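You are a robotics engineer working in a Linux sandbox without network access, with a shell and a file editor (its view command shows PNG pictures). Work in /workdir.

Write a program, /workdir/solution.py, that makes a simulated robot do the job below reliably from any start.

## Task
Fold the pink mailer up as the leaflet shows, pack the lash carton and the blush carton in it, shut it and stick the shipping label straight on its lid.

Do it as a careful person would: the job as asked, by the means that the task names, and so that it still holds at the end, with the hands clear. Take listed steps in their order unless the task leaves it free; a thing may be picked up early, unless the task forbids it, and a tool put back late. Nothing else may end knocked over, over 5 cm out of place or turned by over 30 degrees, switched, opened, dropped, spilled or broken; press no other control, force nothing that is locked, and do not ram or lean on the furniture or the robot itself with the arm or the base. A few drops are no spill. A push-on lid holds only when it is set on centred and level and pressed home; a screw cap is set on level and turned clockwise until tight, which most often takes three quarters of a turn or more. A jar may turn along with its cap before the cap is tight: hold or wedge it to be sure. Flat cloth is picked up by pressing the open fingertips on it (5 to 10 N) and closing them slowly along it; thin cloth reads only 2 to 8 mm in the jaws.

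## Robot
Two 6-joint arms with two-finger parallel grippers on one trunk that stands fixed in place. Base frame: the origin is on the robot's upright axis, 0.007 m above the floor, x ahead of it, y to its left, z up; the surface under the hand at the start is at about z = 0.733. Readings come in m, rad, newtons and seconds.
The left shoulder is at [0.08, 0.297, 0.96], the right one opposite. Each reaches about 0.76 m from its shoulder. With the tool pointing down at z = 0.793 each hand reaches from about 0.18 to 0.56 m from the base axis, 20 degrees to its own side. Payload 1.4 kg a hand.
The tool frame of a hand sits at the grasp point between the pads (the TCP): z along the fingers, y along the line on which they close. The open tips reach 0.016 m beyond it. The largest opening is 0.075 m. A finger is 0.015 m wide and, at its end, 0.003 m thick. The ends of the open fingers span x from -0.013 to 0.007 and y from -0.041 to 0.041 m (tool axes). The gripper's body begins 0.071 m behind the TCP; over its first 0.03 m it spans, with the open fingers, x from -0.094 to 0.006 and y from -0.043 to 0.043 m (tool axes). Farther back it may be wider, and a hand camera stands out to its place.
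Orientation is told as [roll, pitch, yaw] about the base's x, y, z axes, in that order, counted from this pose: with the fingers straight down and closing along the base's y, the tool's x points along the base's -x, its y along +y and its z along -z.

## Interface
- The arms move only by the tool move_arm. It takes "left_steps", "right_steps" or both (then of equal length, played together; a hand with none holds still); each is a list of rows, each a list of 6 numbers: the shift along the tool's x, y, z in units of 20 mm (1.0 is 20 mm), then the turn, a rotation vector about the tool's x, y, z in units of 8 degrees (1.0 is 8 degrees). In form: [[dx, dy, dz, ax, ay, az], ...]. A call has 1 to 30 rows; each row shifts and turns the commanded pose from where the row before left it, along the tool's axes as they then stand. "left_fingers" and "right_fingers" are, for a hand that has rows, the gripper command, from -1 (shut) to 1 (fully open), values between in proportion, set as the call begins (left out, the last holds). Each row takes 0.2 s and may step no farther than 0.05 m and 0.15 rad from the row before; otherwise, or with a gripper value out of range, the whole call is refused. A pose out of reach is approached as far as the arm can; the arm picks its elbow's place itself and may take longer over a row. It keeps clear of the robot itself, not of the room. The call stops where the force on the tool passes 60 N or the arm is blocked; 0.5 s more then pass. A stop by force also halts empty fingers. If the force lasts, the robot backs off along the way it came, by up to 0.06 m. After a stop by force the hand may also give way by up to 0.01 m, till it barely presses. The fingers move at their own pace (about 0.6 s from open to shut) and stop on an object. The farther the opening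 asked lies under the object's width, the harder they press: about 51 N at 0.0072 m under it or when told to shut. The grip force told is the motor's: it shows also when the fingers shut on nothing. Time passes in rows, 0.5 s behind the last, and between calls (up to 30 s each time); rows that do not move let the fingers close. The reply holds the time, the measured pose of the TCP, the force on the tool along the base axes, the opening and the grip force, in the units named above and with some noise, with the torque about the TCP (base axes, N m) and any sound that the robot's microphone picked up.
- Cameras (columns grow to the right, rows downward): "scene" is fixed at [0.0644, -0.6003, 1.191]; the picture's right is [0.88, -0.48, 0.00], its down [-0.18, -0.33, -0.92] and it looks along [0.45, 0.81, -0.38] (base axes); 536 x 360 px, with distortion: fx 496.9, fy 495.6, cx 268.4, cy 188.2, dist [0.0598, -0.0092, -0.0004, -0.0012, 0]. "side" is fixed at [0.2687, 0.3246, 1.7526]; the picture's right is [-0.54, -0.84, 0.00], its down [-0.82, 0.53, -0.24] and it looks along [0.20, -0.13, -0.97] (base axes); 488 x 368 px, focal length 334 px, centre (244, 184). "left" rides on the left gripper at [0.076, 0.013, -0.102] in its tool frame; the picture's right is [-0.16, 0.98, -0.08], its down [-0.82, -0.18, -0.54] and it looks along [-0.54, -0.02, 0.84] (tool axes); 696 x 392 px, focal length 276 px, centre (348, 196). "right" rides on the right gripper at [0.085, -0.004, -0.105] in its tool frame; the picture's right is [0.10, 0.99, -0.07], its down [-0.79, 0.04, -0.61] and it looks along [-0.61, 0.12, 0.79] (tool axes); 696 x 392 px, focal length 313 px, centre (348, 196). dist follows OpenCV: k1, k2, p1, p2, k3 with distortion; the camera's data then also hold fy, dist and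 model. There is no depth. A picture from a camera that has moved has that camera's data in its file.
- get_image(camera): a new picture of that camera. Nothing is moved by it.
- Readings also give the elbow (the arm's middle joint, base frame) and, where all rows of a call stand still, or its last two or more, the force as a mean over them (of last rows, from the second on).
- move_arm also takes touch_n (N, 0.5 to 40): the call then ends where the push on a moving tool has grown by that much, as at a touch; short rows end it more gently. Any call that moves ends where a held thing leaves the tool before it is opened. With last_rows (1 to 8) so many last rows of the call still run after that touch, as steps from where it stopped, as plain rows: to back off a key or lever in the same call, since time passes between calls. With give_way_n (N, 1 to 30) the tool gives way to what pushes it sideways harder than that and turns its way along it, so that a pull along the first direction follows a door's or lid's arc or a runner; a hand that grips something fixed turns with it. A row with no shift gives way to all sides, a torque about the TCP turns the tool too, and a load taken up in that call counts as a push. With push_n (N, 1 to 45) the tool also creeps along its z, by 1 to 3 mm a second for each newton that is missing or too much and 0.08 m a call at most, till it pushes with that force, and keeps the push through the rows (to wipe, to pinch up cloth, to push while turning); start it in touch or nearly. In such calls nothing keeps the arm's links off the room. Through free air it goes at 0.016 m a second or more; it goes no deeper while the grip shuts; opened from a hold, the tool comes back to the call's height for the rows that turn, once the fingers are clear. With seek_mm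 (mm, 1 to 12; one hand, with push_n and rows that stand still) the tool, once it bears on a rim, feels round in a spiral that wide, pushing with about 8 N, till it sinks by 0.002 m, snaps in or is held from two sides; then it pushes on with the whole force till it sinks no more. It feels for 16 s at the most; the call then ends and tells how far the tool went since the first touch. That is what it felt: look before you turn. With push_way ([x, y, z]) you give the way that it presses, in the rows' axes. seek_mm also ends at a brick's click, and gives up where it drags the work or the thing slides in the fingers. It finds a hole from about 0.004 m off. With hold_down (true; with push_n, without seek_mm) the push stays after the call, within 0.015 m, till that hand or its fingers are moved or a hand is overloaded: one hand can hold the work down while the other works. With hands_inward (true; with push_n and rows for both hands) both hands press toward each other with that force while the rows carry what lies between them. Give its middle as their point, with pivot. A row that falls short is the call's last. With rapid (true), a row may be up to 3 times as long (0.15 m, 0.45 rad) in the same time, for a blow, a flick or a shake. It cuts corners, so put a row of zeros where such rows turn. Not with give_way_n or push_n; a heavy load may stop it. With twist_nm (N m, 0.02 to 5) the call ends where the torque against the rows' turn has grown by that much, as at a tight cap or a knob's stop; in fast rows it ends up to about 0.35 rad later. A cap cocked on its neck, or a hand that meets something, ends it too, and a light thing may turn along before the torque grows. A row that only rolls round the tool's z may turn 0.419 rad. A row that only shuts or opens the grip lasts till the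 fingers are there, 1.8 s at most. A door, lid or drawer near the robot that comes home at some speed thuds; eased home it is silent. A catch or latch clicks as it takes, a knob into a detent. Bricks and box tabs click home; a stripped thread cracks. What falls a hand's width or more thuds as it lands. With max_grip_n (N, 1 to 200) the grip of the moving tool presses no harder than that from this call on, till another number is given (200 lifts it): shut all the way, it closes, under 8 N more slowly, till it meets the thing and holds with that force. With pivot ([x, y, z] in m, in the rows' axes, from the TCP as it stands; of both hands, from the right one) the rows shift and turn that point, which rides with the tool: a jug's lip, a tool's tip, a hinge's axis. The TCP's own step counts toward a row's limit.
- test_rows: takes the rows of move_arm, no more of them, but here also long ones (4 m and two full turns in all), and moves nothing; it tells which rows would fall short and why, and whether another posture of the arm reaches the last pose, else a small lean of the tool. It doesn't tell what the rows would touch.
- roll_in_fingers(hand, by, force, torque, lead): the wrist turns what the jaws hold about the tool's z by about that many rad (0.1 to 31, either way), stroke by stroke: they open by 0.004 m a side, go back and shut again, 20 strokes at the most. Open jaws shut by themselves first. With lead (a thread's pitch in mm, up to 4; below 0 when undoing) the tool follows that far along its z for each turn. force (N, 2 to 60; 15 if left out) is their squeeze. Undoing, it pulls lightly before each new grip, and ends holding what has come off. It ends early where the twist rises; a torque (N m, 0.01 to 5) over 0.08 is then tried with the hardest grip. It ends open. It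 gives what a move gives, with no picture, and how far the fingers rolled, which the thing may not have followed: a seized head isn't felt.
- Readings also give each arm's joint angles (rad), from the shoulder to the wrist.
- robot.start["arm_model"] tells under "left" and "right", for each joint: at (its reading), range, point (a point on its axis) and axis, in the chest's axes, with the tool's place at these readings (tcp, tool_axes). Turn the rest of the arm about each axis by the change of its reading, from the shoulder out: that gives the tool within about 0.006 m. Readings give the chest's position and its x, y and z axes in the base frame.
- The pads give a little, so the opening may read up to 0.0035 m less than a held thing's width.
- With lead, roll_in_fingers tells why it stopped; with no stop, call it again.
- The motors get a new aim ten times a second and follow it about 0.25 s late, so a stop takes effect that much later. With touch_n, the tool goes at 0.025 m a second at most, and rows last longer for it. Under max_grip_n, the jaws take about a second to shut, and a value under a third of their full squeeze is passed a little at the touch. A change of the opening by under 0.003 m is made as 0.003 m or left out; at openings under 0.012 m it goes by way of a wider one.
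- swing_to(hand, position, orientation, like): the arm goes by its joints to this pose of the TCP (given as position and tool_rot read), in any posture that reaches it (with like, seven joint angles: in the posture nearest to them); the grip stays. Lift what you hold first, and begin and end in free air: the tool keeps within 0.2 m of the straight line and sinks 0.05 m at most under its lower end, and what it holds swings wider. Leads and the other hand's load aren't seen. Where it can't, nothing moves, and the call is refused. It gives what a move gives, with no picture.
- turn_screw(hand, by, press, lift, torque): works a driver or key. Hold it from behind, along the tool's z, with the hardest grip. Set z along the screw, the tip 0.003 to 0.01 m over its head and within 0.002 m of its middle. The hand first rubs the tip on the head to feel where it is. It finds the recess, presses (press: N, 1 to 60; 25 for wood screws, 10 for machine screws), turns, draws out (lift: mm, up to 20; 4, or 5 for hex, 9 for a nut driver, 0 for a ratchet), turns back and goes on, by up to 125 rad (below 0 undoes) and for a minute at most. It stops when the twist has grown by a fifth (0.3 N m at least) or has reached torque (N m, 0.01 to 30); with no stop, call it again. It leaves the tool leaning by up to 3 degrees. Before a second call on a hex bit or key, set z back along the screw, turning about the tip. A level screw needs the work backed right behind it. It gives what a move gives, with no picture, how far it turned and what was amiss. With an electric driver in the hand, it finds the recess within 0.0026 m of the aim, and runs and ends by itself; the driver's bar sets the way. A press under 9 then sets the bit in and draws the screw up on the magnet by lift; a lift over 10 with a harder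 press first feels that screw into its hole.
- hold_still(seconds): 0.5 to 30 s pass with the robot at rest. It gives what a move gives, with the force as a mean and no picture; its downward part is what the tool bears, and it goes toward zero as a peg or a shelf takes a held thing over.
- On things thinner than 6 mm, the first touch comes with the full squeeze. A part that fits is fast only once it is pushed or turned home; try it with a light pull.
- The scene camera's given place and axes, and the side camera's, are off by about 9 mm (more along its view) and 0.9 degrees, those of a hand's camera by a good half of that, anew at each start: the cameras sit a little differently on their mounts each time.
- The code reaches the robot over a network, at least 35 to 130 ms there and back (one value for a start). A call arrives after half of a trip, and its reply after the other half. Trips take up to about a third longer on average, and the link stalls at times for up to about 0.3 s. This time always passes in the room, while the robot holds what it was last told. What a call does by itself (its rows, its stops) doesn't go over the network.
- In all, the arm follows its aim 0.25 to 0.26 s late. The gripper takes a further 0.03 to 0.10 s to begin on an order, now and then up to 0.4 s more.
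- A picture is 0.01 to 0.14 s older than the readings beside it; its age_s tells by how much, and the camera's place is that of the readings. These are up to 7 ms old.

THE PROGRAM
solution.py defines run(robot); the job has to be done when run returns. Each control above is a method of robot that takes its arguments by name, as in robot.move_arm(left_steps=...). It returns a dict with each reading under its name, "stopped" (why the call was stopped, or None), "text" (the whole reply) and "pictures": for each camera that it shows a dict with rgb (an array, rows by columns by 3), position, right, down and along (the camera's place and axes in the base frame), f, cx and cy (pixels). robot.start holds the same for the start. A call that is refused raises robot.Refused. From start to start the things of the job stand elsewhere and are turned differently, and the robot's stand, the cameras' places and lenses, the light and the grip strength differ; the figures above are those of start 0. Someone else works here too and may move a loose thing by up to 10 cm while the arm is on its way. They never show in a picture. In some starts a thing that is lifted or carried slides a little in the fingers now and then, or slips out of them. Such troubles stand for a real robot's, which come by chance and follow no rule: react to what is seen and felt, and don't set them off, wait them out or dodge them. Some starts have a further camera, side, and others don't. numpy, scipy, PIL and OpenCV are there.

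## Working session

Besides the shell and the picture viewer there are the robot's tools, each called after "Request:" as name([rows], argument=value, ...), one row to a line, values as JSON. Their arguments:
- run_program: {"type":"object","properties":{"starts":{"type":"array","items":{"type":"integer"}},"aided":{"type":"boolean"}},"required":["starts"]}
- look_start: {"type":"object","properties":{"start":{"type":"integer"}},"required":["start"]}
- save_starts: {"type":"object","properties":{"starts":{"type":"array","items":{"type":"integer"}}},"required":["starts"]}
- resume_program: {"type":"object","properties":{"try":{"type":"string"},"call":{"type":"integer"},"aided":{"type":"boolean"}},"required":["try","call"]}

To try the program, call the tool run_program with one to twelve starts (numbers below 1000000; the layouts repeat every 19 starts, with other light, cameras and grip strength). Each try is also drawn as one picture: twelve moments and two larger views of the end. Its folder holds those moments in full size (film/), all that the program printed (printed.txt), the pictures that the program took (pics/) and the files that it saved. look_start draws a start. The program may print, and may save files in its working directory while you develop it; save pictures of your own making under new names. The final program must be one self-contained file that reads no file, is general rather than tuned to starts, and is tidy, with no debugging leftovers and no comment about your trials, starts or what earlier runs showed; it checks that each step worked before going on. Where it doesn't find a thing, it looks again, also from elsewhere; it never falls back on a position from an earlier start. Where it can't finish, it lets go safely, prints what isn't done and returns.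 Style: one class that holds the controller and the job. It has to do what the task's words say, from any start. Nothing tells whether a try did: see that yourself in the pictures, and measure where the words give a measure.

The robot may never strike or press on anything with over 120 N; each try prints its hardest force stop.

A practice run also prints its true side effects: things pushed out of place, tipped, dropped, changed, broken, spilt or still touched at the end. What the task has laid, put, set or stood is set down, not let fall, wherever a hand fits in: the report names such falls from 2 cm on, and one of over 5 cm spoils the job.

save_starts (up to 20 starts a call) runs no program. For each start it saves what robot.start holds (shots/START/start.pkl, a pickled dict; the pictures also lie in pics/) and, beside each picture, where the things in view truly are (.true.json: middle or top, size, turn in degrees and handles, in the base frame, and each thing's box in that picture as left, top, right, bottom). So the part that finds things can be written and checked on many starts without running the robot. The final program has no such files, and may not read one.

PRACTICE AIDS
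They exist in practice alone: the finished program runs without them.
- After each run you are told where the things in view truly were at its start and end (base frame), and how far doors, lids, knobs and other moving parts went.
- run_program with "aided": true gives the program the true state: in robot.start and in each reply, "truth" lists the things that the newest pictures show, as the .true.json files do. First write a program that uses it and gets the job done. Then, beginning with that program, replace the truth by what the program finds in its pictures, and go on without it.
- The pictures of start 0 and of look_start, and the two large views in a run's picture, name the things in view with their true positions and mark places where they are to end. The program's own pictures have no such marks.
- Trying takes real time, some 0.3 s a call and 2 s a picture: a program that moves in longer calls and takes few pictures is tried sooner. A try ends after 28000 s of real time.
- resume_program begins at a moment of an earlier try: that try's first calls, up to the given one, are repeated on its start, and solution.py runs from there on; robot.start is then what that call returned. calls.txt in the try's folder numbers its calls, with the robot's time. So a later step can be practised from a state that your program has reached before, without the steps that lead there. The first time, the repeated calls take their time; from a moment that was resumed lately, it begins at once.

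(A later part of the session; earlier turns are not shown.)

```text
truly, parts that move: pink mailer right front ear turns from 90 (shut) to 0 (open) degrees: -0 at the start, -0 to 169.2 on the way, 89.5 at the end; pink mailer right wall top turns from 90 (shut) to 0 (open) degrees: 0 at the start, 0 to 98.6 on the way, 91.6 at the end; pink mailer right outer wall turns from 90 (shut) to 0 (open) degrees: -0 at the start, -2.2 to 90.4 on the way, 89.6 at the end; pink mailer right inner wall turns from 90 (shut) to 0 (open) degrees: 0 at the start, -0.2 to 105.8 on the way, 87.8 at the end; pink mailer left front ear turns from 90 (shut) to 0 (open) degrees: -0 at the start, -0 to 158.6 on the way, 89.5 at the end; pink mailer front wall turns from 90 (shut) to 0 (open) degrees: 0 at the start, 0 to 124.8 on the way, 90 at the end; pink mailer right back ear turns from 90 (shut) to 0 (open) degrees: 0 at the start, -43.8 to 164.4 on the way, 89.5 at the end; pink mailer left outer wall turns from 90 (shut) to 0 (open) degrees: -0 at the start, -8.3 to 90.4 on the way, 89.6 at the end
Trouble while folding the left wing: the wing sprang back too far.
Trouble while folding the left wing: the wing sprang back too far.
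Trouble while folding the left wing: the wing sprang back too far.
Trouble while folding the left wing: the wing sprang back too far.

start 312: the program ran to its end; ended at 757 s after 513 calls; force stops 0; side effects: none; picture: runs/102_start312/film.png
truly, at the start (base frame, m): pink mailer middle [0.439, 0.029, 0.739], turned -67.0 degrees; lash carton middle [0.352, 0.322, 0.745], turned -5.0 degrees; pink mailer inside top [0.443, 0.031, 0.74], turned -67.0 degrees; blush carton middle [0.463, 0.28, 0.747], turned 39.0 degrees; shipping label middle [0.562, -0.421, 0.812], turned -58.0 degrees; pink mailer left inner wall middle [0.361, 0.212, 0.739], turned to 0.0 degrees (shut 90.0, open 0.0); pink mailer left wall top middle [0.374, 0.181, 0.739], turned to 0.0 degrees (shut 90.0, open 0.0); pink mailer left outer wall middle [0.388, 0.149, 0.739], turned to -0.0 degrees (shut 90.0, open 0.0); pink mailer left front ear middle [0.312, 0.105, 0.739], turned to -0.0 degrees (shut 90.0, open 0.0); pink mailer front wall middle [0.359, -0.005, 0.739], turned to 0.0 degrees (shut 90.0, open 0.0); pink mailer left back ear middle [0.472, 0.173, 0.739], turned to 0.0 degrees (shut 90.0, open 0.0); pink mailer right front ear middle [0.407, -0.115, 0.739], turned to -0.0 degrees (shut 90.0, open 0.0); pink mailer left lid wing middle [0.557, 0.199, 0.739], turned to 0.0 degrees (shut 90.0, open 0.0); pink mailer right outer wall middle [0.49, -0.091, 0.739], turned to -0.0 degrees (shut 90.0, open 0.0); pink mailer back wall middle [0.52, 0.064, 0.739], turned to -0.0 degrees (shut 90.0, open 0.0); pink mailer right wall top middle [0.504, -0.123, 0.739], turned to 0.0 degrees (shut 90.0, open 0.0)
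truly, at the end (base frame, m): pink mailer middle [0.431, 0.012, 0.739], turned -88.0 degrees; lash carton middle [0.436, -0.014, 0.748], turned -88.0 degrees; pink mailer inside top [0.435, 0.012, 0.74], turned -88.0 degrees; blush carton middle [0.433, 0.061, 0.75], turned -178.0 degrees; shipping label middle [0.562, -0.421, 0.812], turned -58.0 degrees; pink mailer right lid wing middle [0.495, -0.097, 0.857], turned to -0.0 degrees (shut 90.0, open 0.0); pink mailer left lid wing middle [0.479, 0.122, 0.857], turned to 20.8 degrees (shut 90.0, open 0.0); pink mailer right wall top middle [0.435, -0.083, 0.801], turned to 95.0 degrees (shut 90.0, open 0.0); pink mailer left wall top middle [0.428, 0.107, 0.802], turned to 86.2 degrees (shut 90.0, open 0.0); pink mailer right outer wall middle [0.435, -0.087, 0.77], turned to 89.6 degrees (shut 90.0, open 0.0); pink mailer right inner wall middle [0.435, -0.08, 0.77], turned to 85.4 degrees (shut 90.0, open 0.0); pink mailer left outer wall middle [0.428, 0.11, 0.77], turned to 89.6 degrees (shut 90.0, open 0.0); pink mailer left inner wall middle [0.428, 0.103, 0.771], turned to 93.1 degrees (shut 90.0, open 0.0); pink mailer lid middle [0.491, 0.014, 0.856], turned to -4.4 degrees (shut 90.0, open 0.0); pink mailer tuck flap middle [0.496, 0.014, 0.939], turned to 0.0 degrees (shut 90.0, open 0.0); pink mailer front wall middle [0.376, 0.01, 0.77], turned to 91.1 degrees (shut 90.0, open 0.0)
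truly, parts that move: pink mailer left inner wall turns from 90 (shut) to 0 (open) degrees: 0 at the start, 0 to 105 on the way, 93.1 at the end; pink mailer left wall top turns from 90 (shut) to 0 (open) degrees: 0 at the start, 0 to 98 on the way, 86.2 at the end; pink mailer left outer wall turns from 90 (shut) to 0 (open) degrees: -0 at the start, -5.3 to 90.4 on the way, 89.6 at the end; pink mailer left front ear turns from 90 (shut) to 0 (open) degrees: -0 at the start, -0 to 154 on the way, 89.5 at the end; pink mailer front wall turns from 90 (shut) to 0 (open) degrees: 0 at the start, 0 to 126.3 on the way, 91.1 at the end; pink mailer left back ear turns from 90 (shut) to 0 (open) degrees: 0 at the start, -78.8 to 171.9 on the way, 89.5 at the end; pink mailer right front ear turns from 90 (shut) to 0 (open) degrees: -0 at the start, -1.2 to 163 on the way, 89.5 at the end; pink mailer left lid wing turns from 90 (shut) to 0 (open) degrees: 0 at the start, 0 to 101.1 on the way, 20.8 at the end
Trouble while folding the left wing: the wing sprang back too far.
Trouble while folding the left wing: the wing sprang back too far.
Trouble while folding the left wing: the wing sprang back too far.
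Trouble while folding the left wing: the wing sprang back too far.

start 313: the program ran to its end; ended at 737 s after 505 calls; force stops 0; side effects: order lashes broken; picture: runs/102_start313/film.png
truly, at the start (base frame, m): pink mailer middle [0.439, 0.037, 0.74], turned -90.0 degrees; lash carton middle [0.579, 0.375, 0.748], turned 176.0 degrees; pink mailer inside top [0.443, 0.037, 0.742], turned -90.0 degrees; blush carton middle [0.628, 0.262, 0.748], turned -131.0 degrees; shipping label middle [0.562, -0.211, 0.814], turned -124.0 degrees; pink mailer left front ear middle [0.353, 0.157, 0.74], turned to -0.0 degrees (shut 90.0, open 0.0); pink mailer right front ear middle [0.353, -0.083, 0.74], turned to -0.0 degrees (shut 90.0, open 0.0); pink mailer front wall middle [0.352, 0.037, 0.74], turned to 0.0 degrees (shut 90.0, open 0.0); pink mailer left outer wall middle [0.439, 0.167, 0.74], turned to -0.0 degrees (shut 90.0, open 0.0); pink mailer left wall top middle [0.439, 0.202, 0.74], turned to 0.0 degrees (shut 90.0, open 0.0); pink mailer left inner wall middle [0.439, 0.236, 0.74], turned to 0.0 degrees (shut 90.0, open 0.0); pink mailer right outer wall middle [0.44, -0.093, 0.74], turned to -0.0 degrees (shut 90.0, open 0.0); pink mailer right wall top middle [0.44, -0.128, 0.74], turned to 0.0 degrees (shut 90.0, open 0.0); pink mailer right inner wall middle [0.44, -0.162, 0.74], turned to 0.0 degrees (shut 90.0, open 0.0); pink mailer left back ear middle [0.526, 0.157, 0.74], turned to 0.0 degrees (shut 90.0, open 0.0); pink mailer back wall middle [0.528, 0.037, 0.74], turned to -0.0 degrees (shut 90.0, open 0.0)
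truly, at the end (base frame, m): shipping label middle [0.445, 0.038, 0.803], turned -87.0 degrees; pink mailer left wall top middle [0.439, 0.132, 0.804], turned to 87.9 degrees (shut 90.0, open 0.0); pink mailer left inner wall middle [0.439, 0.128, 0.773], turned to 91.4 degrees (shut 90.0, open 0.0); pink mailer right wall top middle [0.451, -0.058, 0.804], turned to 86.3 degrees (shut 90.0, open 0.0); pink mailer right outer wall middle [0.451, -0.061, 0.772], turned to 89.6 degrees (shut 90.0, open 0.0); pink mailer right inner wall middle [0.451, -0.054, 0.773], turned to 93.0 degrees (shut 90.0, open 0.0); pink mailer right lid wing middle [0.451, -0.048, 0.778], turned to 93.1 degrees (shut 90.0, open 0.0); pink mailer lid middle [0.445, 0.037, 0.801], turned to 91.3 degrees (shut 90.0, open 0.0); pink mailer back wall middle [0.501, 0.04, 0.772], turned to 91.1 degrees (shut 90.0, open 0.0); pink mailer tuck flap middle [0.391, 0.034, 0.771], turned to 88.2 degrees (shut 90.0, open 0.0); pink mailer front wall middle [0.388, 0.034, 0.772], turned to 89.3 degrees (shut 90.0, open 0.0); label feeder middle [0.595, -0.233, 0.776], turned -124.0 degrees
truly, parts that move: pink mailer left front ear turns from 90 (shut) to 0 (open) degrees: -0 at the start, -0 to 158.9 on the way, 89.5 at the end; pink mailer right front ear turns from 90 (shut) to 0 (open) degrees: -0 at the start, -1.3 to 166 on the way, 89.5 at the end; pink mailer front wall turns from 90 (shut) to 0 (open) degrees: 0 at the start, 0 to 123.6 on the way, 89.3 at the end; pink mailer left outer wall turns from 90 (shut) to 0 (open) degrees: -0 at the start, -6.3 to 90.4 on the way, 89.6 at the end; pink mailer left wall top turns from 90 (shut) to 0 (open) degrees: 0 at the start, 0 to 98.2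 on the way, 87.9 at the end; pink mailer left inner wall turns from 90 (shut) to 0 (open) degrees: 0 at the start, 0 to 109.5 on the way, 91.4 at the end; pink mailer right outer wall turns from 90 (shut) to 0 (open) degrees: -0 at the start, -1.4 to 90.4 on the way, 89.6 at the end; pink mailer right wall top turns from 90 (shut) to 0 (open) degrees: 0 at the start, 0 to 97.9 on the way, 86.3 at the end
Trouble while folding the right wing and the tuck flap: the wing sprang back too far.

start 314: the program ran to its end; ended at 715 s after 494 calls; force stops 0; side effects: none; picture: runs/102_start314/film.png
truly, at the start (base frame, m): pink mailer middle [0.301, 0.164, 0.749], turned -108.0 degrees; lash carton middle [0.575, 0.371, 0.756], turned 18.0 degrees; pink mailer inside top [0.305, 0.163, 0.751], turned -108.0 degrees; blush carton middle [0.356, 0.461, 0.757], turned -146.0 degrees; shipping label middle [0.512, -0.244, 0.823], turned -78.0 degrees; pink mailer right wall top middle [0.25, 0.007, 0.749], turned to 0.0 degrees (shut 90.0, open 0.0); pink mailer right inner wall middle [0.239, -0.025, 0.749], turned to 0.0 degrees (shut 90.0, open 0.0); pink mailer right outer wall middle [0.26, 0.04, 0.749], turned to -0.0 degrees (shut 90.0, open 0.0); pink mailer right back ear middle [0.346, 0.023, 0.749], turned to 0.0 degrees (shut 90.0, open 0.0); pink mailer right front ear middle [0.181, 0.077, 0.749], turned to -0.0 degrees (shut 90.0, open 0.0); pink mailer right lid wing middle [0.433, 0.005, 0.749], turned to 0.0 degrees (shut 90.0, open 0.0); pink mailer back wall middle [0.385, 0.137, 0.749], turned to -0.0 degrees (shut 90.0, open 0.0); pink mailer left front ear middle [0.256, 0.305, 0.749], turned to -0.0 degrees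 (shut 90.0, open 0.0); pink mailer left outer wall middle [0.341, 0.288, 0.749], turned to -0.0 degrees (shut 90.0, open 0.0); pink mailer left wall top middle [0.352, 0.321, 0.749], turned to 0.0 degrees (shut 90.0, open 0.0); pink mailer front wall middle [0.217, 0.191, 0.749], turned to 0.0 degrees (shut 90.0, open 0.0)
truly, at the end (base frame, m): pink mailer middle [0.306, 0.068, 0.749], turned -119.0 degrees; lash carton middle [0.303, 0.038, 0.759], turned -116.0 degrees; pink mailer inside top [0.31, 0.066, 0.751], turned -119.0 degrees; blush carton middle [0.335, 0.106, 0.76], turned -30.0 degrees; shipping label middle [0.512, -0.244, 0.823], turned -78.0 degrees; pink mailer left lid wing middle [0.353, 0.139, 0.848], turned to 94.3 degrees (shut 90.0, open 0.0); pink mailer left wall top middle [0.352, 0.151, 0.812], turned to 88.3 degrees (shut 90.0, open 0.0); pink mailer right lid wing middle [0.271, -0.01, 0.848], turned to 94.4 degrees (shut 90.0, open 0.0); pink mailer left outer wall middle [0.353, 0.154, 0.781], turned to 89.6 degrees (shut 90.0, open 0.0); pink mailer right wall top middle [0.26, -0.016, 0.812], turned to 87.3 degrees (shut 90.0, open 0.0); pink mailer lid middle [0.33, 0.055, 0.859], turned to 30.0 degrees (shut 90.0, open 0.0); pink mailer right outer wall middle [0.259, -0.019, 0.781], turned to 89.6 degrees (shut 90.0, open 0.0); pink mailer right inner wall middle [0.262, -0.012, 0.782], turned to 92.0 degrees (shut 90.0, open 0.0); pink mailer tuck flap middle [0.281, 0.082, 0.913], turned to 44.6 degrees (shut 90.0, open 0.0); pink mailer back wall middle [0.355, 0.041, 0.781], turned to 91.2 degrees (shut 90.0, open 0.0); label feeder middle [0.552, -0.235, 0.785], turned -78.0 degrees
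truly, parts that move: pink mailer right wall top turns from 90 (shut) to 0 (open) degrees: 0 at the start, 0 to 98.4 on the way, 87.3 at the end; pink mailer right inner wall turns from 90 (shut) to 0 (open) degrees: 0 at the start, 0 to 109.8 on the way, 92 at the end; pink mailer right outer wall turns from 90 (shut) to 0 (open) degrees: -0 at the start, -1.4 to 90.4 on the way, 89.6 at the end; pink mailer right back ear turns from 90 (shut) to 0 (open) degrees: 0 at the start, -45 to 168.4 on the way, 89.5 at the end; pink mailer right front ear turns from 90 (shut) to 0 (open) degrees: -0 at the start, -1.3 to 167 on the way, 89.5 at the end; pink mailer right lid wing turns from 90 (shut) to 0 (open) degrees: 0 at the start, -0.1 to 172 on the way, 94.4 at the end; pink mailer back wall turns from 90 (shut) to 0 (open) degrees: -0 at the start, -0 to 162.7 on the way, 91.2 at the end; pink mailer left front ear turns from 90 (shut) to 0 (open) degrees: -0 at the start, -0 to 158.1 on the way, 89.5 at the end
Trouble while folding the left wing: the wing sprang back too far.
Trouble while shutting the lid: the lid is not home.
Trouble while shutting the lid: the lid is not home.
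Trouble while shutting the lid: the lid is not home.
Trouble while shutting the lid: the lid is not home.
```

```bash
cd /workdir; for s in 312 304 313; do grep -A5 -m2 -E "\] turned " runs/102_start$s/out.txt | ./f.sh | sed -E 's/ box\[[^]]*\] -?[0-9]+//' | grep -v "^--" ; done | head -30; grep -B3 -A1 crack runs/102_start313/out.txt | ./f.sh
```

```text
383 turned l[6 -1 2] w2.1 llw=101
384 off l[4 2 -1] w44.2 llw=49 l=-5
385 at l[2 0 -2] w66.2 llw=49
386 90 l[17 -6 3] w66.2 llw=49 l=-4
387 135 l[8 10 9] w66.2 llw=44 l=-14
388 170 l[-8 3 -3] w2.2 llw=3
420 turned l[4 0 2] w2.1 llw=101
421 off l[3 2 0] w43.9 llw=49 l=-4
422 at l[2 1 -3] w65.9 llw=49
423 90 l[17 -5 1] w65.9 llw=49 l=-4
424 135 l[8 10 9] w65.9 llw=42 l=-16
425 170 l[-7 3 0] w2.1 llw=3
357 turned l[3 0 1] w2.2 llw=102 l=-4
358 off l[1 3 3] w43.6 llw=50 l=-5
359 at l[-2 1 -2] w65.5 llw=50
360 90 l[8 -3 1] w65.5 llw=98 l=-7
361 135 l[1 8 7] w65.5 llw=126 l=-19
362 170 l[-9 3 5] w5.8 llw=172
389 turned r[-1 -2 0] w2.2 llw=95 rlw=101
390 off r[-1 0 -3] w43.9 llw=95 rlw=49
391 at r[1 -2 -3] w66.1 llw=95 rlw=49
392 90 r[-14 -10 0] w66.1 llw=95 rlw=49
393 135 r[-3 6 11] w66.1 llw=95 l=-17 rlw=49
394 170 r[10 6 0] w2.2 llw=95 BENT{'r': 3}
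356 turned l[-2 1 1] w2.0 tilt1 llw=99 l=-5
357 off l[3 1 -1] w44.5 llw=49 l=-6
358 at l[2 1 -1] w66.6 llw=49
359 90 l[11 -4 5] w66.6 llw=101 l=-9
360 135 l[4 7 7] w66.6 llw=132 l=-19
361 170 l[-7 0 5] w6.1 llw=172
301 over (18, np.float64(-20.506616401672364)) l[0 1 0] w70.7 box[-2 0 0] -0 l=-37
303 grip l[-1 -2 -1] w47.3 box[-2 0 0] -0 l=-37
304 up l[1 -5 -6] w47.3 box[-2 0 0] -0 l=-37
 ! 311 444.9 ['heard: crack']
311 down l[-3 1 1] w42.8 box[-2 0 0] -0 llw=6 l=-37
```

```bash
cd /workdir && python3 t79.py 102_start313 302 312 lash | tr -s ' '; python3 - <<'E'
import pickle,numpy as np,glob
for f in sorted(glob.glob('runs/102*/log.pkl')):
    L=pickle.load(open(f,'rb'));T={};pr=None;on=False;s=f[14:17]
    for name,k,r,st in L:
        T.update({t['name']:t for t in r.get('truth') or []})
        if name!='move_arm': continue
        if 'left_fingers' in k and k.get('max_grip_n')!=4 and on: on=False; s+=f' {c[0]}{T[c]["size"][1]*1e3:.0f}:{W[0]:.1f}>{W[-1]:.1f} F{min(F)}-{max(F)}'
        if k.get('max_grip_n')==4:
            c=min(('lash carton','blush carton'),key=lambda c:np.linalg.norm(np.array(T[c]['centre'])-r['left_position']) if c in T else 9); s+='+'*on; on=True; W=[];F=[]
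        if on: W.append(r['left_gripper_width']*1e3);F.append(r['left_finger_force'])
    print(s)
E
```

```text
302 429.8 [0.405, 0.455, 0.748] -155.0 0 [ 18. -10. 0.] [ -4. -100. 1.] 70.7 0.1 2.0 []
303 432.6 [0.404, 0.458, 0.748] -155.0 0 [19. -8. -1.] [ -3. -100. 1.] 4 47.3 2.3 1.8 []
304 433.6 [0.4, 0.456, 0.774] -155.0 1 [19. -7. -1.] [ -3. -100. 1.] 47.3 2.2 -0.9 []
305 437.4 [0.4, 0.256, 0.789] 92.0 1 [17. -2. -4.] [ -2. -100. 3.] 47.3 2.7 -0.7 []
306 438.6 [0.401, 0.207, 0.822] 92.0 0 [15. -3. -3.] [ -4. -100. 2.] 47.3 2.6 -2.1 []
307 440.6 [0.425, 0.018, 0.825] 92.0 0 [10. -1. -1.] [ -4. -100. 3.] 47.3 2.7 -0.8 []
308 441.8 [0.425, 0.017, 0.755] 92.0 0 [10. -1. -0.] [ -3. -100. 3.] 47.3 2.0 1.8 []
309 442.6 [0.424, 0.013, 0.753] 92.0 0 [ 9. 0. -0.] [ -3. -100. 2.] 47.3 3.0 -0.3 []
310 443.4 [0.427, 0.008, 0.757] 91.0 1 [8. 0. 0.] [ -2. -100. 4.] 47.3 2.5 -1.0 []
311 444.9 [0.425, 0.008, 0.751] 92.0 0 [11. -2. -1.] [ -4. -100. 3.] 42.8 12.3 -0.9 ['heard: crack']
312 446.7 [0.425, 0.008, 0.751] 92.0 0 [10. -2. 77.] [ -4. -100. 3.] 52.7 0.0 -1.2 []
303 l43:42.5>42.5 F7.3-7.9 b49:48.5>48.5 F5.6-6.1 l43:42.6>42.6 F6.1-6.9 b49:48.3>48.3 F5.9-7.0
304 b56:55.1>55.1 F4.2-5.3 l44:43.2>43.2 F4.7-5.2 b56:55.1>55.1 F4.4-5.3
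305 l44:43.9>43.9 F4.1-4.8 b55:54.1>54.1 F7.4-7.8
307 l45:44.9>44.9 F6.4-6.7 l45:44.9>44.9 F5.6-6.7 b51:51.0>51.0 F5.3-6.0 b51:50.8>50.8 F4.1-4.8
308 b55:54.8>54.8 F2.9-3.8 l46:46.2>46.2 F2.4-3.5 l46:46.2>46.2 F3.1-3.7 b55:54.8>54.8 F2.5-3.7
309 l48:46.8>46.8 F3.7-4.3 b50:49.3>49.3 F6.2-6.9 l48:46.6>46.6 F4.1-5.6 b50:49.3>49.3 F6.3-6.9 b50:49.3>49.5 F4.1-7.2 l48:46.4>46.4 F6.2-7.1
310 l48:47.0>47.0 F7.1-7.7 b51:50.2>50.2 F6.6-7.8 l48:47.4>47.4 F3.4-4.9 b51:50.7>50.7 F3.5-4.4 l48:47.5>47.5 F3.5-4.4 b51:50.2>50.2 F7.0-7.7
311 l49:48.6>48.6 F3.0-3.7 b48:48.0>48.0 F6.5-7.0 l49:48.5>48.5 F6.2-7.1 b48:47.9>47.9 F6.4-6.8
312 b49:49.0>49.0 F4.4-4.7 l43:42.5>42.5 F6.9-7.7 l43:0.0>0.0 F7.3-7.3 l43:42.6>42.6 F6.2-7.3 b49:48.8>48.8 F6.6-7.0
313 b50:47.9>47.9 F4.8-8.1 l48:46.9>46.9 F4.8-5.6 l48:47.3>42.8 F2.0-12.3 b50:47.3>47.3 F6.8-7.3
314 l42:40.7>40.7 F3.3-3.9 l42:39.2>39.2 F4.0-5.1 b50:48.8>48.8 F3.5-4.4
```

```bash
cd /workdir && H='lbe|lfe|rbe|rfe|[lr]iw|[lr]wt|[lr]ow|bw|fw' ; export H; for s in 308 314; do n=$(grep -m1 "== state .* tuck" runs/102_start$s/out.txt | cut -d' ' -f3); ./x.sh 102_start$s $n 999 | head -17 | cut -c1-130; done;  n=$(grep -m1 "== state .* lside" runs/102_start309/out.txt | cut -d' ' -f3); H="$H|l|llw" ./x.sh 102_start309 $n 999 | head -20
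```

```text
== state 534 tuck
538 behind l[1 -1 1] w0.0 box[-0 -1 0] 1 llw=91 rlw=93 tf=43
542 over r[0 -1 -9] w66.2 box[-0 -1 0] 1 llw=91 rlw=93 tf=44 BENT{'r': 3}
543 88 r[17 -6 -26] w66.2 box[4 17 0] 18 llw=91 l=43 rlw=93 tf=57 BENT{'r': 4}
544 bent r[30 0 -38] w66.2 box[-4 28 0] 42 llw=91 l=62 rlw=93 tf=55 BENT{'r': 13}
545 grip r[15 -6 -27] w44.4 box[-15 19 0] 41 llw=91 l=59 rlw=93 tf=49 BENT{'r': 11}
546 50 r[12 -5 -26] w44.4 box[-25 0 0] 35 llw=91 l=79 rlw=93 tf=59 BENT{'r': 6}
547 68 r[4 7 -8] w44.8 box[-31 10 0] 31 llw=91 l=79 rlw=93 tf=78
548 70 r[6 12 -5] w48.1 box[-31 10 0] 31 llw=91 l=79 rlw=93 tf=43
549 72 r[3 14 -3] w69.9 box[-31 9 0] 33 llw=91 l=79 rlw=93 tf=43
550 shut r[-1 23 22] w70.3 box[-34 12 0] 35 llw=91 l=79 rlw=93 tf=43
551 held r[-1 23 22] w70.3 box[-34 12 0] 35 llw=91 l=79 rlw=93 tf=43
552 off r[4 4 -12] w69.9 box[-23 -7 0] 27 llw=91 l=60 rlw=93 tf=43
TROUBLE shut:1826 the lid is not home
TROUBLE shut:1826 the lid is not home
troubled:2002 <attempt:1875 <experiment:2035 Exception('too many')
== state 431 tuck
435 behind l[-1 1 3] w0.0 box[-3 -2 0] 1 llw=95 rlw=95 tf=45
439 over r[0 0 -1] w65.9 box[-3 -2 0] 1 llw=95 rlw=95 tf=45
440 88 r[3 -3 -4] w65.9 box[-3 -1 0] 1 llw=95 l=26 rlw=95 tf=62
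441 bent r[8 13 -17] w65.9 box[-3 -1 0] 1 llw=95 l=32 rlw=95 tf=46 BENT{'r': 8}
442 grip r[7 4 -15] w43.7 box[-1 -31 0] -9 llw=94 l=16 rlw=95 tf=45 BENT{'r': 7}
443 50 r[4 3 -6] w43.3 box[-5 -68 0] -17 llw=94 l=44 rlw=94 tf=45
444 68 r[-3 13 14] w42.9 box[-5 -68 0] -17 llw=94 l=65 rlw=94
445 70 r[5 -5 -12] w48.1 box[-12 -113 0] -23 llw=94 l=32 rlw=94 tf=45
446 72 r[7 -6 -14] w69.9 box[-15 -129 0] -28 llw=94 l=31 rlw=94 tf=45
447 shut r[13 4 -8] w69.9 box[-18 -134 0] -30 llw=94 l=35 rlw=94
448 held r[14 3 -9] w69.9 box[-18 -135 0] -30 llw=94 l=35 rlw=94
449 off r[0 2 -3] w69.9 box[-25 -141 0] -31 llw=94 l=30 rlw=94 tf=45
TROUBLE shut:1826 the lid is not home
TROUBLE shut:1826 the lid is not home
TROUBLE shut:1826 the lid is not home
TROUBLE shut:1826 the lid is not home
== state 313 lside
 lash [-404. -3. 8.] 110 0 blush [-401. 154. 9.] 14 0 shipping [325. 46. 74.] 23 0
321 over (18, np.float64(-20.77165050506592)) l[1 -2 0] w70.8 box[-4 3 0] -1
323 grip l[2 -3 -1] w46.6 box[-4 3 0] -1
324 up l[3 -5 -6] w46.6 box[-4 3 0] -1
331 down l[-2 -1 -2] w46.6 box[-4 3 0] -1
lash [30.1 2.8 2.7] 0 [99.8 47.5] [99.9 43.5] 0.5325524510918882
 lash [27. -0. 11.] 0 0 blush [-401. 154. 9.] 14 0 shipping [325. 46. 74.] 23 0
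340 over (18, np.float64(7.872688293457031)) l[0 0 0] w74.7 box[-4 3 0] -0
342 grip l[-1 -2 -2] w49.3 box[-4 3 0] -0
343 up l[0 -5 -10] w49.3 box[-4 3 0] -0
350 down l[-2 0 -2] w49.3 box[-4 3 0] -0
lash [31. 2.6 2.7] 0 [99.8 47.5] [97.9 43.7] 1.2757163266436606
 lash [27. -0. 11.] 0 0 blush [-50. 1. 12.] -90 0 shipping [325. 46. 74.] 23 0
363 over (18, np.float64(4.601001930236816)) l[1 1 0] w72.0 box[-3 2 0] -1
365 grip l[0 1 2] w49.3 box[-3 2 0] -0
366 up l[-1 0 -2] w49.3 box[-3 2 0] -1
373 down l[-1 -2 0] w49.5 box[-171 -8 0] -1
TROUBLE look_into_tray:1658 <pack:1790 the tray is not where it was
lash [40. 4.2 2.7] 0 [99.8 47.5] [98.2 43.4] 9.104693620692267
```

```bash
cd /workdir && wc -l src/*.py && cat src/f_lid.py && cat src/f_pack.py
```

```text
   421 src/a_head.py
   169 src/b_core.py
   142 src/c_calib.py
   188 src/c_see.py
   118 src/c_track.py
   122 src/d_plan.py
   314 src/e_fold.py
    71 src/f_lid.py
   123 src/f_pack.py
    54 src/g_label.py
   163 src/h_job.py
     4 src/z_run.py
  1889 total

    # ---------------------------------------------------------------- the lid

    def aside(self, hand):
        """A path point beside the tray from which the hand can go in clear of the open lid."""
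        return self.near(hand, (-180, -50, 120), slant(40, 0), (-1, -0.4, 0))

    def turn_wing(self, hand):
        """Pinches a wing, pulls the lid upright by it and bends it so that it stays half way in."""
        def point(lid, angle, back=0, pull=0):
            along = turn(1, (11 - angle / 10) * DEG) @ slant(90, -35)
            return self.near(hand, (-108, 184, CARD / 2) - back * along, along, push=(0, -pull, 0), on=self.panel("left wing", lid=lid, wing=angle))

        lid, wing = self.angles["lid"], self.angles[hand + " wing"]
        self.move(fingers={hand: 44}, speed=200, **{hand: [self.aside(hand), point(lid, wing, 75), point(lid, wing)]}); status(self, "astride", hand); snap(self, "t")
        self.grip_card(hand, "lid's wing")
        if lid < -6:
            self.move(**{hand: [point(lid / 2, wing, 0, 2)] + [point(14, 20, 0, 3)] * 2}); status(self, "upright", hand)
        self.move(**{hand: [point(0, angle) for angle in (35, 60, 85, 102)]}); status(self, "turned", hand); snap(self, "t f")
        self.move(fingers={hand: 44}, **{hand: [point(0, 80), point(0, 60), point(0, 50, 70)]}); status(self, "off", hand)
        self.angles["lid"] = 0

    def fold_wing(self, hand):
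        """Pushes a wing on round with one finger and squeezes it on the lid, so that it springs back to square."""
        def point(angle, push=0, gap=3, radius=39, width=66):
            frame = self.panel("left wing", lid=self.angles["lid"] + 2.5 * push * np.cos(angle * DEG), wing=angle)
            place = carry(frame, (-87.2 - radius, 172 + angle / 17, -gap))
            return self.near(hand, place, slant(42, 0), (1, 0, 0), push * frame[:3, 2], (0, width / 2, 0))

        half_round = self.near(hand, (-190, 20, 130), slant(45, 0))
        self.move(fingers={hand: 66}, speed=200, **{hand: [half_round, point(20, 0, 16, 80), point(40, 0, 12)]}); status(self, "at", hand); snap(self, "t")
        self.move(speed=100, **{hand: [point(a, 4) for a in (55, 72, 90)]}); status(self, 90, hand); snap(self, "t")
        self.move(speed=100, **{hand: [point(a, 3.5) for a in (115, 135)]}); status(self, 135, hand); snap(self, "t f")
        self.move(fingers={hand: 0}, squeeze=200, **{hand: [point(a, 0, 2, 38, w) for a, w in ((135, 50), (145, 26), (170, 10), (170, 10))]}); status(self, 170, hand); snap(self, "t")
        self.move(fingers={hand: 66}, **{hand: [point(170, 0, 2, 38, 10), point(150, 0, 2, 34, 36), point(120, 0, 2, 34), point(80, 0, 40, 34), half_round, self.aside(hand)]}); status(self, "off", hand)

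    def fold_tuck(self, hand):
        def point(angle, lid, back=0):
            along = slant(90, -65)
            return self.near(hand, (-55, 258, CARD / 2) - back * along, along, (-1, 0, 0), on=self.panel("tuck", lid=lid, tuck=angle))
        lid = self.angles["lid"]
        self.move(fingers={hand: 36}, speed=200, **{hand: [self.near(hand, (-170, 10, 220), slant(35, 10), (-1, 0, 0)), self.near(hand, (-115, carry(self.panel("lid"), (0, 270, 0))[1], 215), slant(30, 0), (-1, 0, 0)), point(0, lid)]}); status(self, "at", hand)
        self.grip_card(hand, "tuck flap")
        self.move(**{hand: [point(a, -5) for a in (20, 45, 70, 92)]}); status(self, 90, hand)
        self.move(**{hand: [point(70, -3), point(45, 0)]}); status(self, 45, hand)
        self.move(fingers={hand: 36}, **{hand: [point(45, 0, back) for back in (0, 0, 50)]}); status(self, "off", hand)

    def shut_lid(self, hand):
        """Takes the corner of lid and tuck between the jaws, swings it in behind the front wall and presses the lid home."""
        def point(panel, radius, lid, tuck, pitch, width, press, gap=0, push=0):
            place = carry(self.panel(panel, lid=lid, tuck=tuck), (-20, 229.2 + radius, -gap))
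            return self.near(hand, place, slant(pitch, 90) + [0.42, 0, 0], (-1, 0, 0), (0, push, -press), (0, np.sign(radius) * width / 2, 0))
        on_tuck = lambda lid, tuck, pitch, press, push=0, gap=0: point("tuck", 46, lid, tuck, pitch, 66, press, gap, push)
        on_lid = lambda lid, pitch, width, press, gap=0: point("lid", -34, lid, 0, pitch, width, press, gap)
        other, lid, tuck = OTHER[hand], self.angles["lid"], self.angles["tuck"]
        behind = lambda x=-55, y=64.5, z=40, push=0: self.near(other, (x, y, z), slant(42, 0), push=(0, -push, 0))
        self.move(fingers={other: 0}, speed=200, **{other: [behind(-150, 75, 80), behind(y=75), behind()]})
        self.settle(other); status(self, "behind", other)
        self.move(fingers={hand: 66}, **{hand: [point("tuck", 75, lid, tuck, 25, 66, 0, 20), on_tuck(lid, tuck, 20, 0, gap=12)]}); self.settle(hand); status(self, "over", hand)
        self.move(speed=80, **{hand: [on_tuck(6, 55, 15, 2), on_tuck(8, 72, 10, 4, 0.5), on_tuck(6, 88, 5, 6, 2.2)], other: [behind(), behind(), behind(push=0.8)]}); status(self, 88, hand)
        self.move(speed=80, **{hand: [on_tuck(5, 100, -3, 6.5, 3), on_tuck(5, 112, -8, 6.5, 3)], other: [behind(push=1.2)]}); status(self, "bent", hand); snap(self, "L", 1.2, (0, 0, 120))
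        self.move(fingers={hand: 44}, squeeze=200, **{hand: [on_lid(10, -10, 44, 3)] * 2, other: [behind()]}); status(self, "grip", hand); snap(self, "L", 1.2, (0, 0, 120))
        self.move(speed=80, **{hand: [on_lid(a, a - 20, 44, 5) for a in (20, 35, 50)]}); status(self, 50, hand); snap(self, "L", 1.2, (0, 0, 120))
        self.move(speed=80, **{hand: [on_lid(a, a - 20, 44, 5) for a in (60, 68)]}); status(self, 68, hand); snap(self, "L", 1.2, (0, 0, 120))
        self.move(fingers={hand: 48}, **{hand: [on_lid(70, 12, 48, 4.5)]}); status(self, 70, hand); snap(self, "L", 1.2, (0, 0, 120))
        self.move(fingers={hand: 70}, **{hand: [on_lid(72, 0, 70, 4.5)]}); status(self, 72, hand); snap(self, "L", 1.2, (0, 0, 120))
        self.move(speed=60, **{hand: [on_lid(91, 10, 70, 8)]}); status(self, "shut", hand)
        self.note(self.robot.hold_still(seconds=7)); status(self, "held", hand)
        self.move(**{hand: [on_lid(91, 10, 70, 0, gap) for gap in (0, 70)]}); status(self, "off", hand)
        self.move(speed=200, **{other: [self.shifted(other, by) for by in ((-40, 10, 0), (-90, 10, 100))]})


    # ---------------------------------------------------------------- the cartons

    def on_carton(self, frame, grasp, up=0, press=0):
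        """The path point for the left hand that has a carton in its jaws; grasp tells its lean and place along it."""
        return spot(frame, (grasp[1], 0, 8 + up), aimed(slant(grasp[0], 0), (-1, 0, 0)), (0, 0, -press))

    def choose_grasp(self, name):
        """The carton's frame, turned so that the fingers lean along its x, and the grasp that suits the arm best."""
        frame, size = self.cartons[name]
        other, other_size = self.cartons["blush" if name == "lash" else "lash"]

        def merit(option):
            turned, (lean, along), short = option
            fingers = np.c_[carry(turned, [(along, side * (size[1] / 2 + 15), 0) for side in (-1, 1)]), [8, 8]]
            return (min(self.ease("left", *(self.on_carton(*option[:2], up) for up in (0, 40))),
                        15 + block_gap(fingers, other, np.r_[other_size / 2, 20])) - abs(lean - 18) / 2 - short)

        return max(((frame @ level_pose(0, 0, 0, yaw * DEG), (lean, 8 - short - 0.55 * (size[0] - size[1])), short)
                    for yaw in range(0, 360, 180 if name == "lash" else 90)
                    for lean in range(0, 49, 6) for short in (0, 16)), key=merit)[:2]

    def pick_carton(self, name, frame, grasp, above=50, play=24, lift=32):
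        """Lifts a carton a little; gives the grasp as it came out, or None if the jaws don't hold it."""
        width = min(75, self.cartons[name][1][1] + play)
        self.move(fingers={"left": width}, speed=200, left=[self.on_carton(frame, grasp, up) for up in (above, 25)])
        self.settle("left", within=2); status(self, f"over {grasp}", "left")
        self.move(speed=80, left=[self.on_carton(frame, grasp)])
        self.grip("left", 4); status(self, "grip", "left")
        grasp = grasp[0], carry(invert(frame), self.tip("left")[:3, 3])[0]
        if self.holds(name):
            self.way_back["left"] = [self.on_carton(frame, grasp, up) for up in (80, 0)]
            self.move(left=[self.on_carton(frame, grasp, lift)]); status(self, "up", "left")
        if self.holds(name):
            return grasp
        self.way_back.clear()
        self.move(fingers={"left": width}, left=[self.goal["left"]] * 3 + [self.on_carton(frame, grasp, above)])
        return None

    def holds(self, name):
        return -9 < self.opening("left") - self.cartons[name][1][1] < 7

    def set_carton_down(self, name, frame, grasp, way):
        """Carries the held carton along path points and sets it down at a frame; tells whether it stayed in the jaws."""
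        for point in way:
            self.move(left=[point])
            if not self.holds(name):
                self.cartons[name] = (pose((*self.tip("left")[:2, 3], self.table)), self.cartons[name][1])
                self.way_back.clear()
                return False
        self.move(speed=40, left=[self.on_carton(frame, grasp, 6)])
        self.settle("left", within=2)
        self.move(speed=40, left=[self.on_carton(frame, grasp, 0, 1)]); status(self, "down", "left")
        self.way_back.clear()
        self.cartons[name] = (frame, self.cartons[name][1])
        self.move(fingers={"left": self.opening("left") + 10}, left=[self.on_carton(frame, grasp, up) for up in (0, 0, 0, 85)])
        return True

    def park_carton(self, name, grasp):
        """Sets the held carton down where it is out of the way and easy to take again."""
        size, here = self.cartons[name][1], self.tip("left")[:3, 3]

        def merit(frame):
            points = self.on_carton(frame, grasp), self.on_carton(frame, (18, grasp[1]))
            return min(self.room_for(name, frame, size), self.ease("left", *points)) - np.linalg.norm(frame[:3, 3] - here) / 100

        frame = max((level_pose(x, y, self.table, np.arctan2(y - 300, x - 60))
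                     for x in range(280, 620, 20) for y in range(240, 620, 20)), key=merit)
        return self.set_carton_down(name, frame, grasp, [self.on_carton(frame, grasp, 32)])

    def clear_room(self):
        """Moves the cartons that lie where the blank is going to be."""
        for _ in range(5):
            name = min(CARTONS, key=lambda key: self.room_for(key, *self.cartons[key]))
            if self.room_for(name, *self.cartons[name]) > -12:
                break
            self.find_carton(name)
            grasp = self.pick_carton(name, *self.choose_grasp(name))
            if grasp:
                self.park_carton(name, grasp)

    def slot(self, name):
        """A carton's frame in the tray: the two lie end to end across its middle, clear of the lid's wings and tuck flap."""
        x = self.cartons["blush"][1][0] / 2 + 4 if name == "lash" else 2 - self.cartons["lash"][1][0] / 2
        return self.box @ pose((x, 2, CARD))

    def bring_carton(self, name):
        """Takes a carton from the table to its slot, or first to where it can be taken more steeply."""
        self.find_carton(name)
        grasp = self.pick_carton(name, *self.choose_grasp(name))
        if grasp and grasp[0] > 24:
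            self.park_carton(name, grasp)
        elif grasp:
            way = [self.on_carton(self.box @ pose((x, -10, CARD)), grasp, up) for x, up in ((-220, 40), (-170, 78))]
            way += [self.on_carton(self.slot(name) @ pose((-7, 0, 0)), grasp, up) for up in (78, 6)]
            self.set_carton_down(name, self.slot(name), grasp, way)

    def shift_carton(self, name):
        """Takes a carton that lies askew in the tray to its slot."""
        frame, size = self.cartons[name]
        yaw = yaw_of(self.box) + wrap(yaw_of(frame) - yaw_of(self.box), np.pi if name == "lash" else np.pi / 2)
        grasp = self.pick_carton(name, level_pose(*frame[:3, 3], yaw), (18, 8 - 0.55 * (size[0] - size[1])), 75, 16, 6)
        if grasp:
            self.set_carton_down(name, self.slot(name), grasp, [])

    def look_into_tray(self):
        """Notes the cartons that lie in the tray; gives for each how far it juts out toward a wing, the tuck flap or the other's slot."""
        self.move(speed=200, left=[self.shifted("left", (0, 0, max(0, 95 - self.place_of("left")[2])))])
        view, = self.look_from(left=self.near("left", (-14, -26, 122), (0, 0, -1), (-1, -1, 0)))
        before, juts = self.box, {}
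        if self.fit_mailer([self.evidence(view)], []) > 0.08 or np.linalg.norm((self.box - before)[:2, 3]) > 25:
            self.box = before
            raise RuntimeError("the tray is not where it was")
        for name, side in zip(CARTONS, (1, -1)):
            frame, _ = self.measure_carton(view, name, self.box @ pose((0, 0, CARD))) or (BASE, None)
            if (np.abs(carry(invert(self.box), frame[:3, 3])[:2]) < (85, 50)).all():
                size = self.cartons[name][1]
                corners = carry(invert(self.slot(name)) @ frame, np.c_[size * list(product((-0.5, 0.5), repeat=2)), np.zeros(4)])
                outward = side * corners[:, 0]
                juts[name] = max(outward.max() - size[0] / 2, -outward.min() - size[0] / 2 - 4, -corners[:, 1].min() - 42)
                self.cartons[name] = (frame, size); dprint(name, carry(invert(self.box), frame[:3, 3]), round(wrap(yaw_of(frame) - yaw_of(self.box), np.pi / 2) / DEG), size, _, juts[name])
        self.move(speed=220, left=[self.aside("left")]); cartons(self)
        return juts
```

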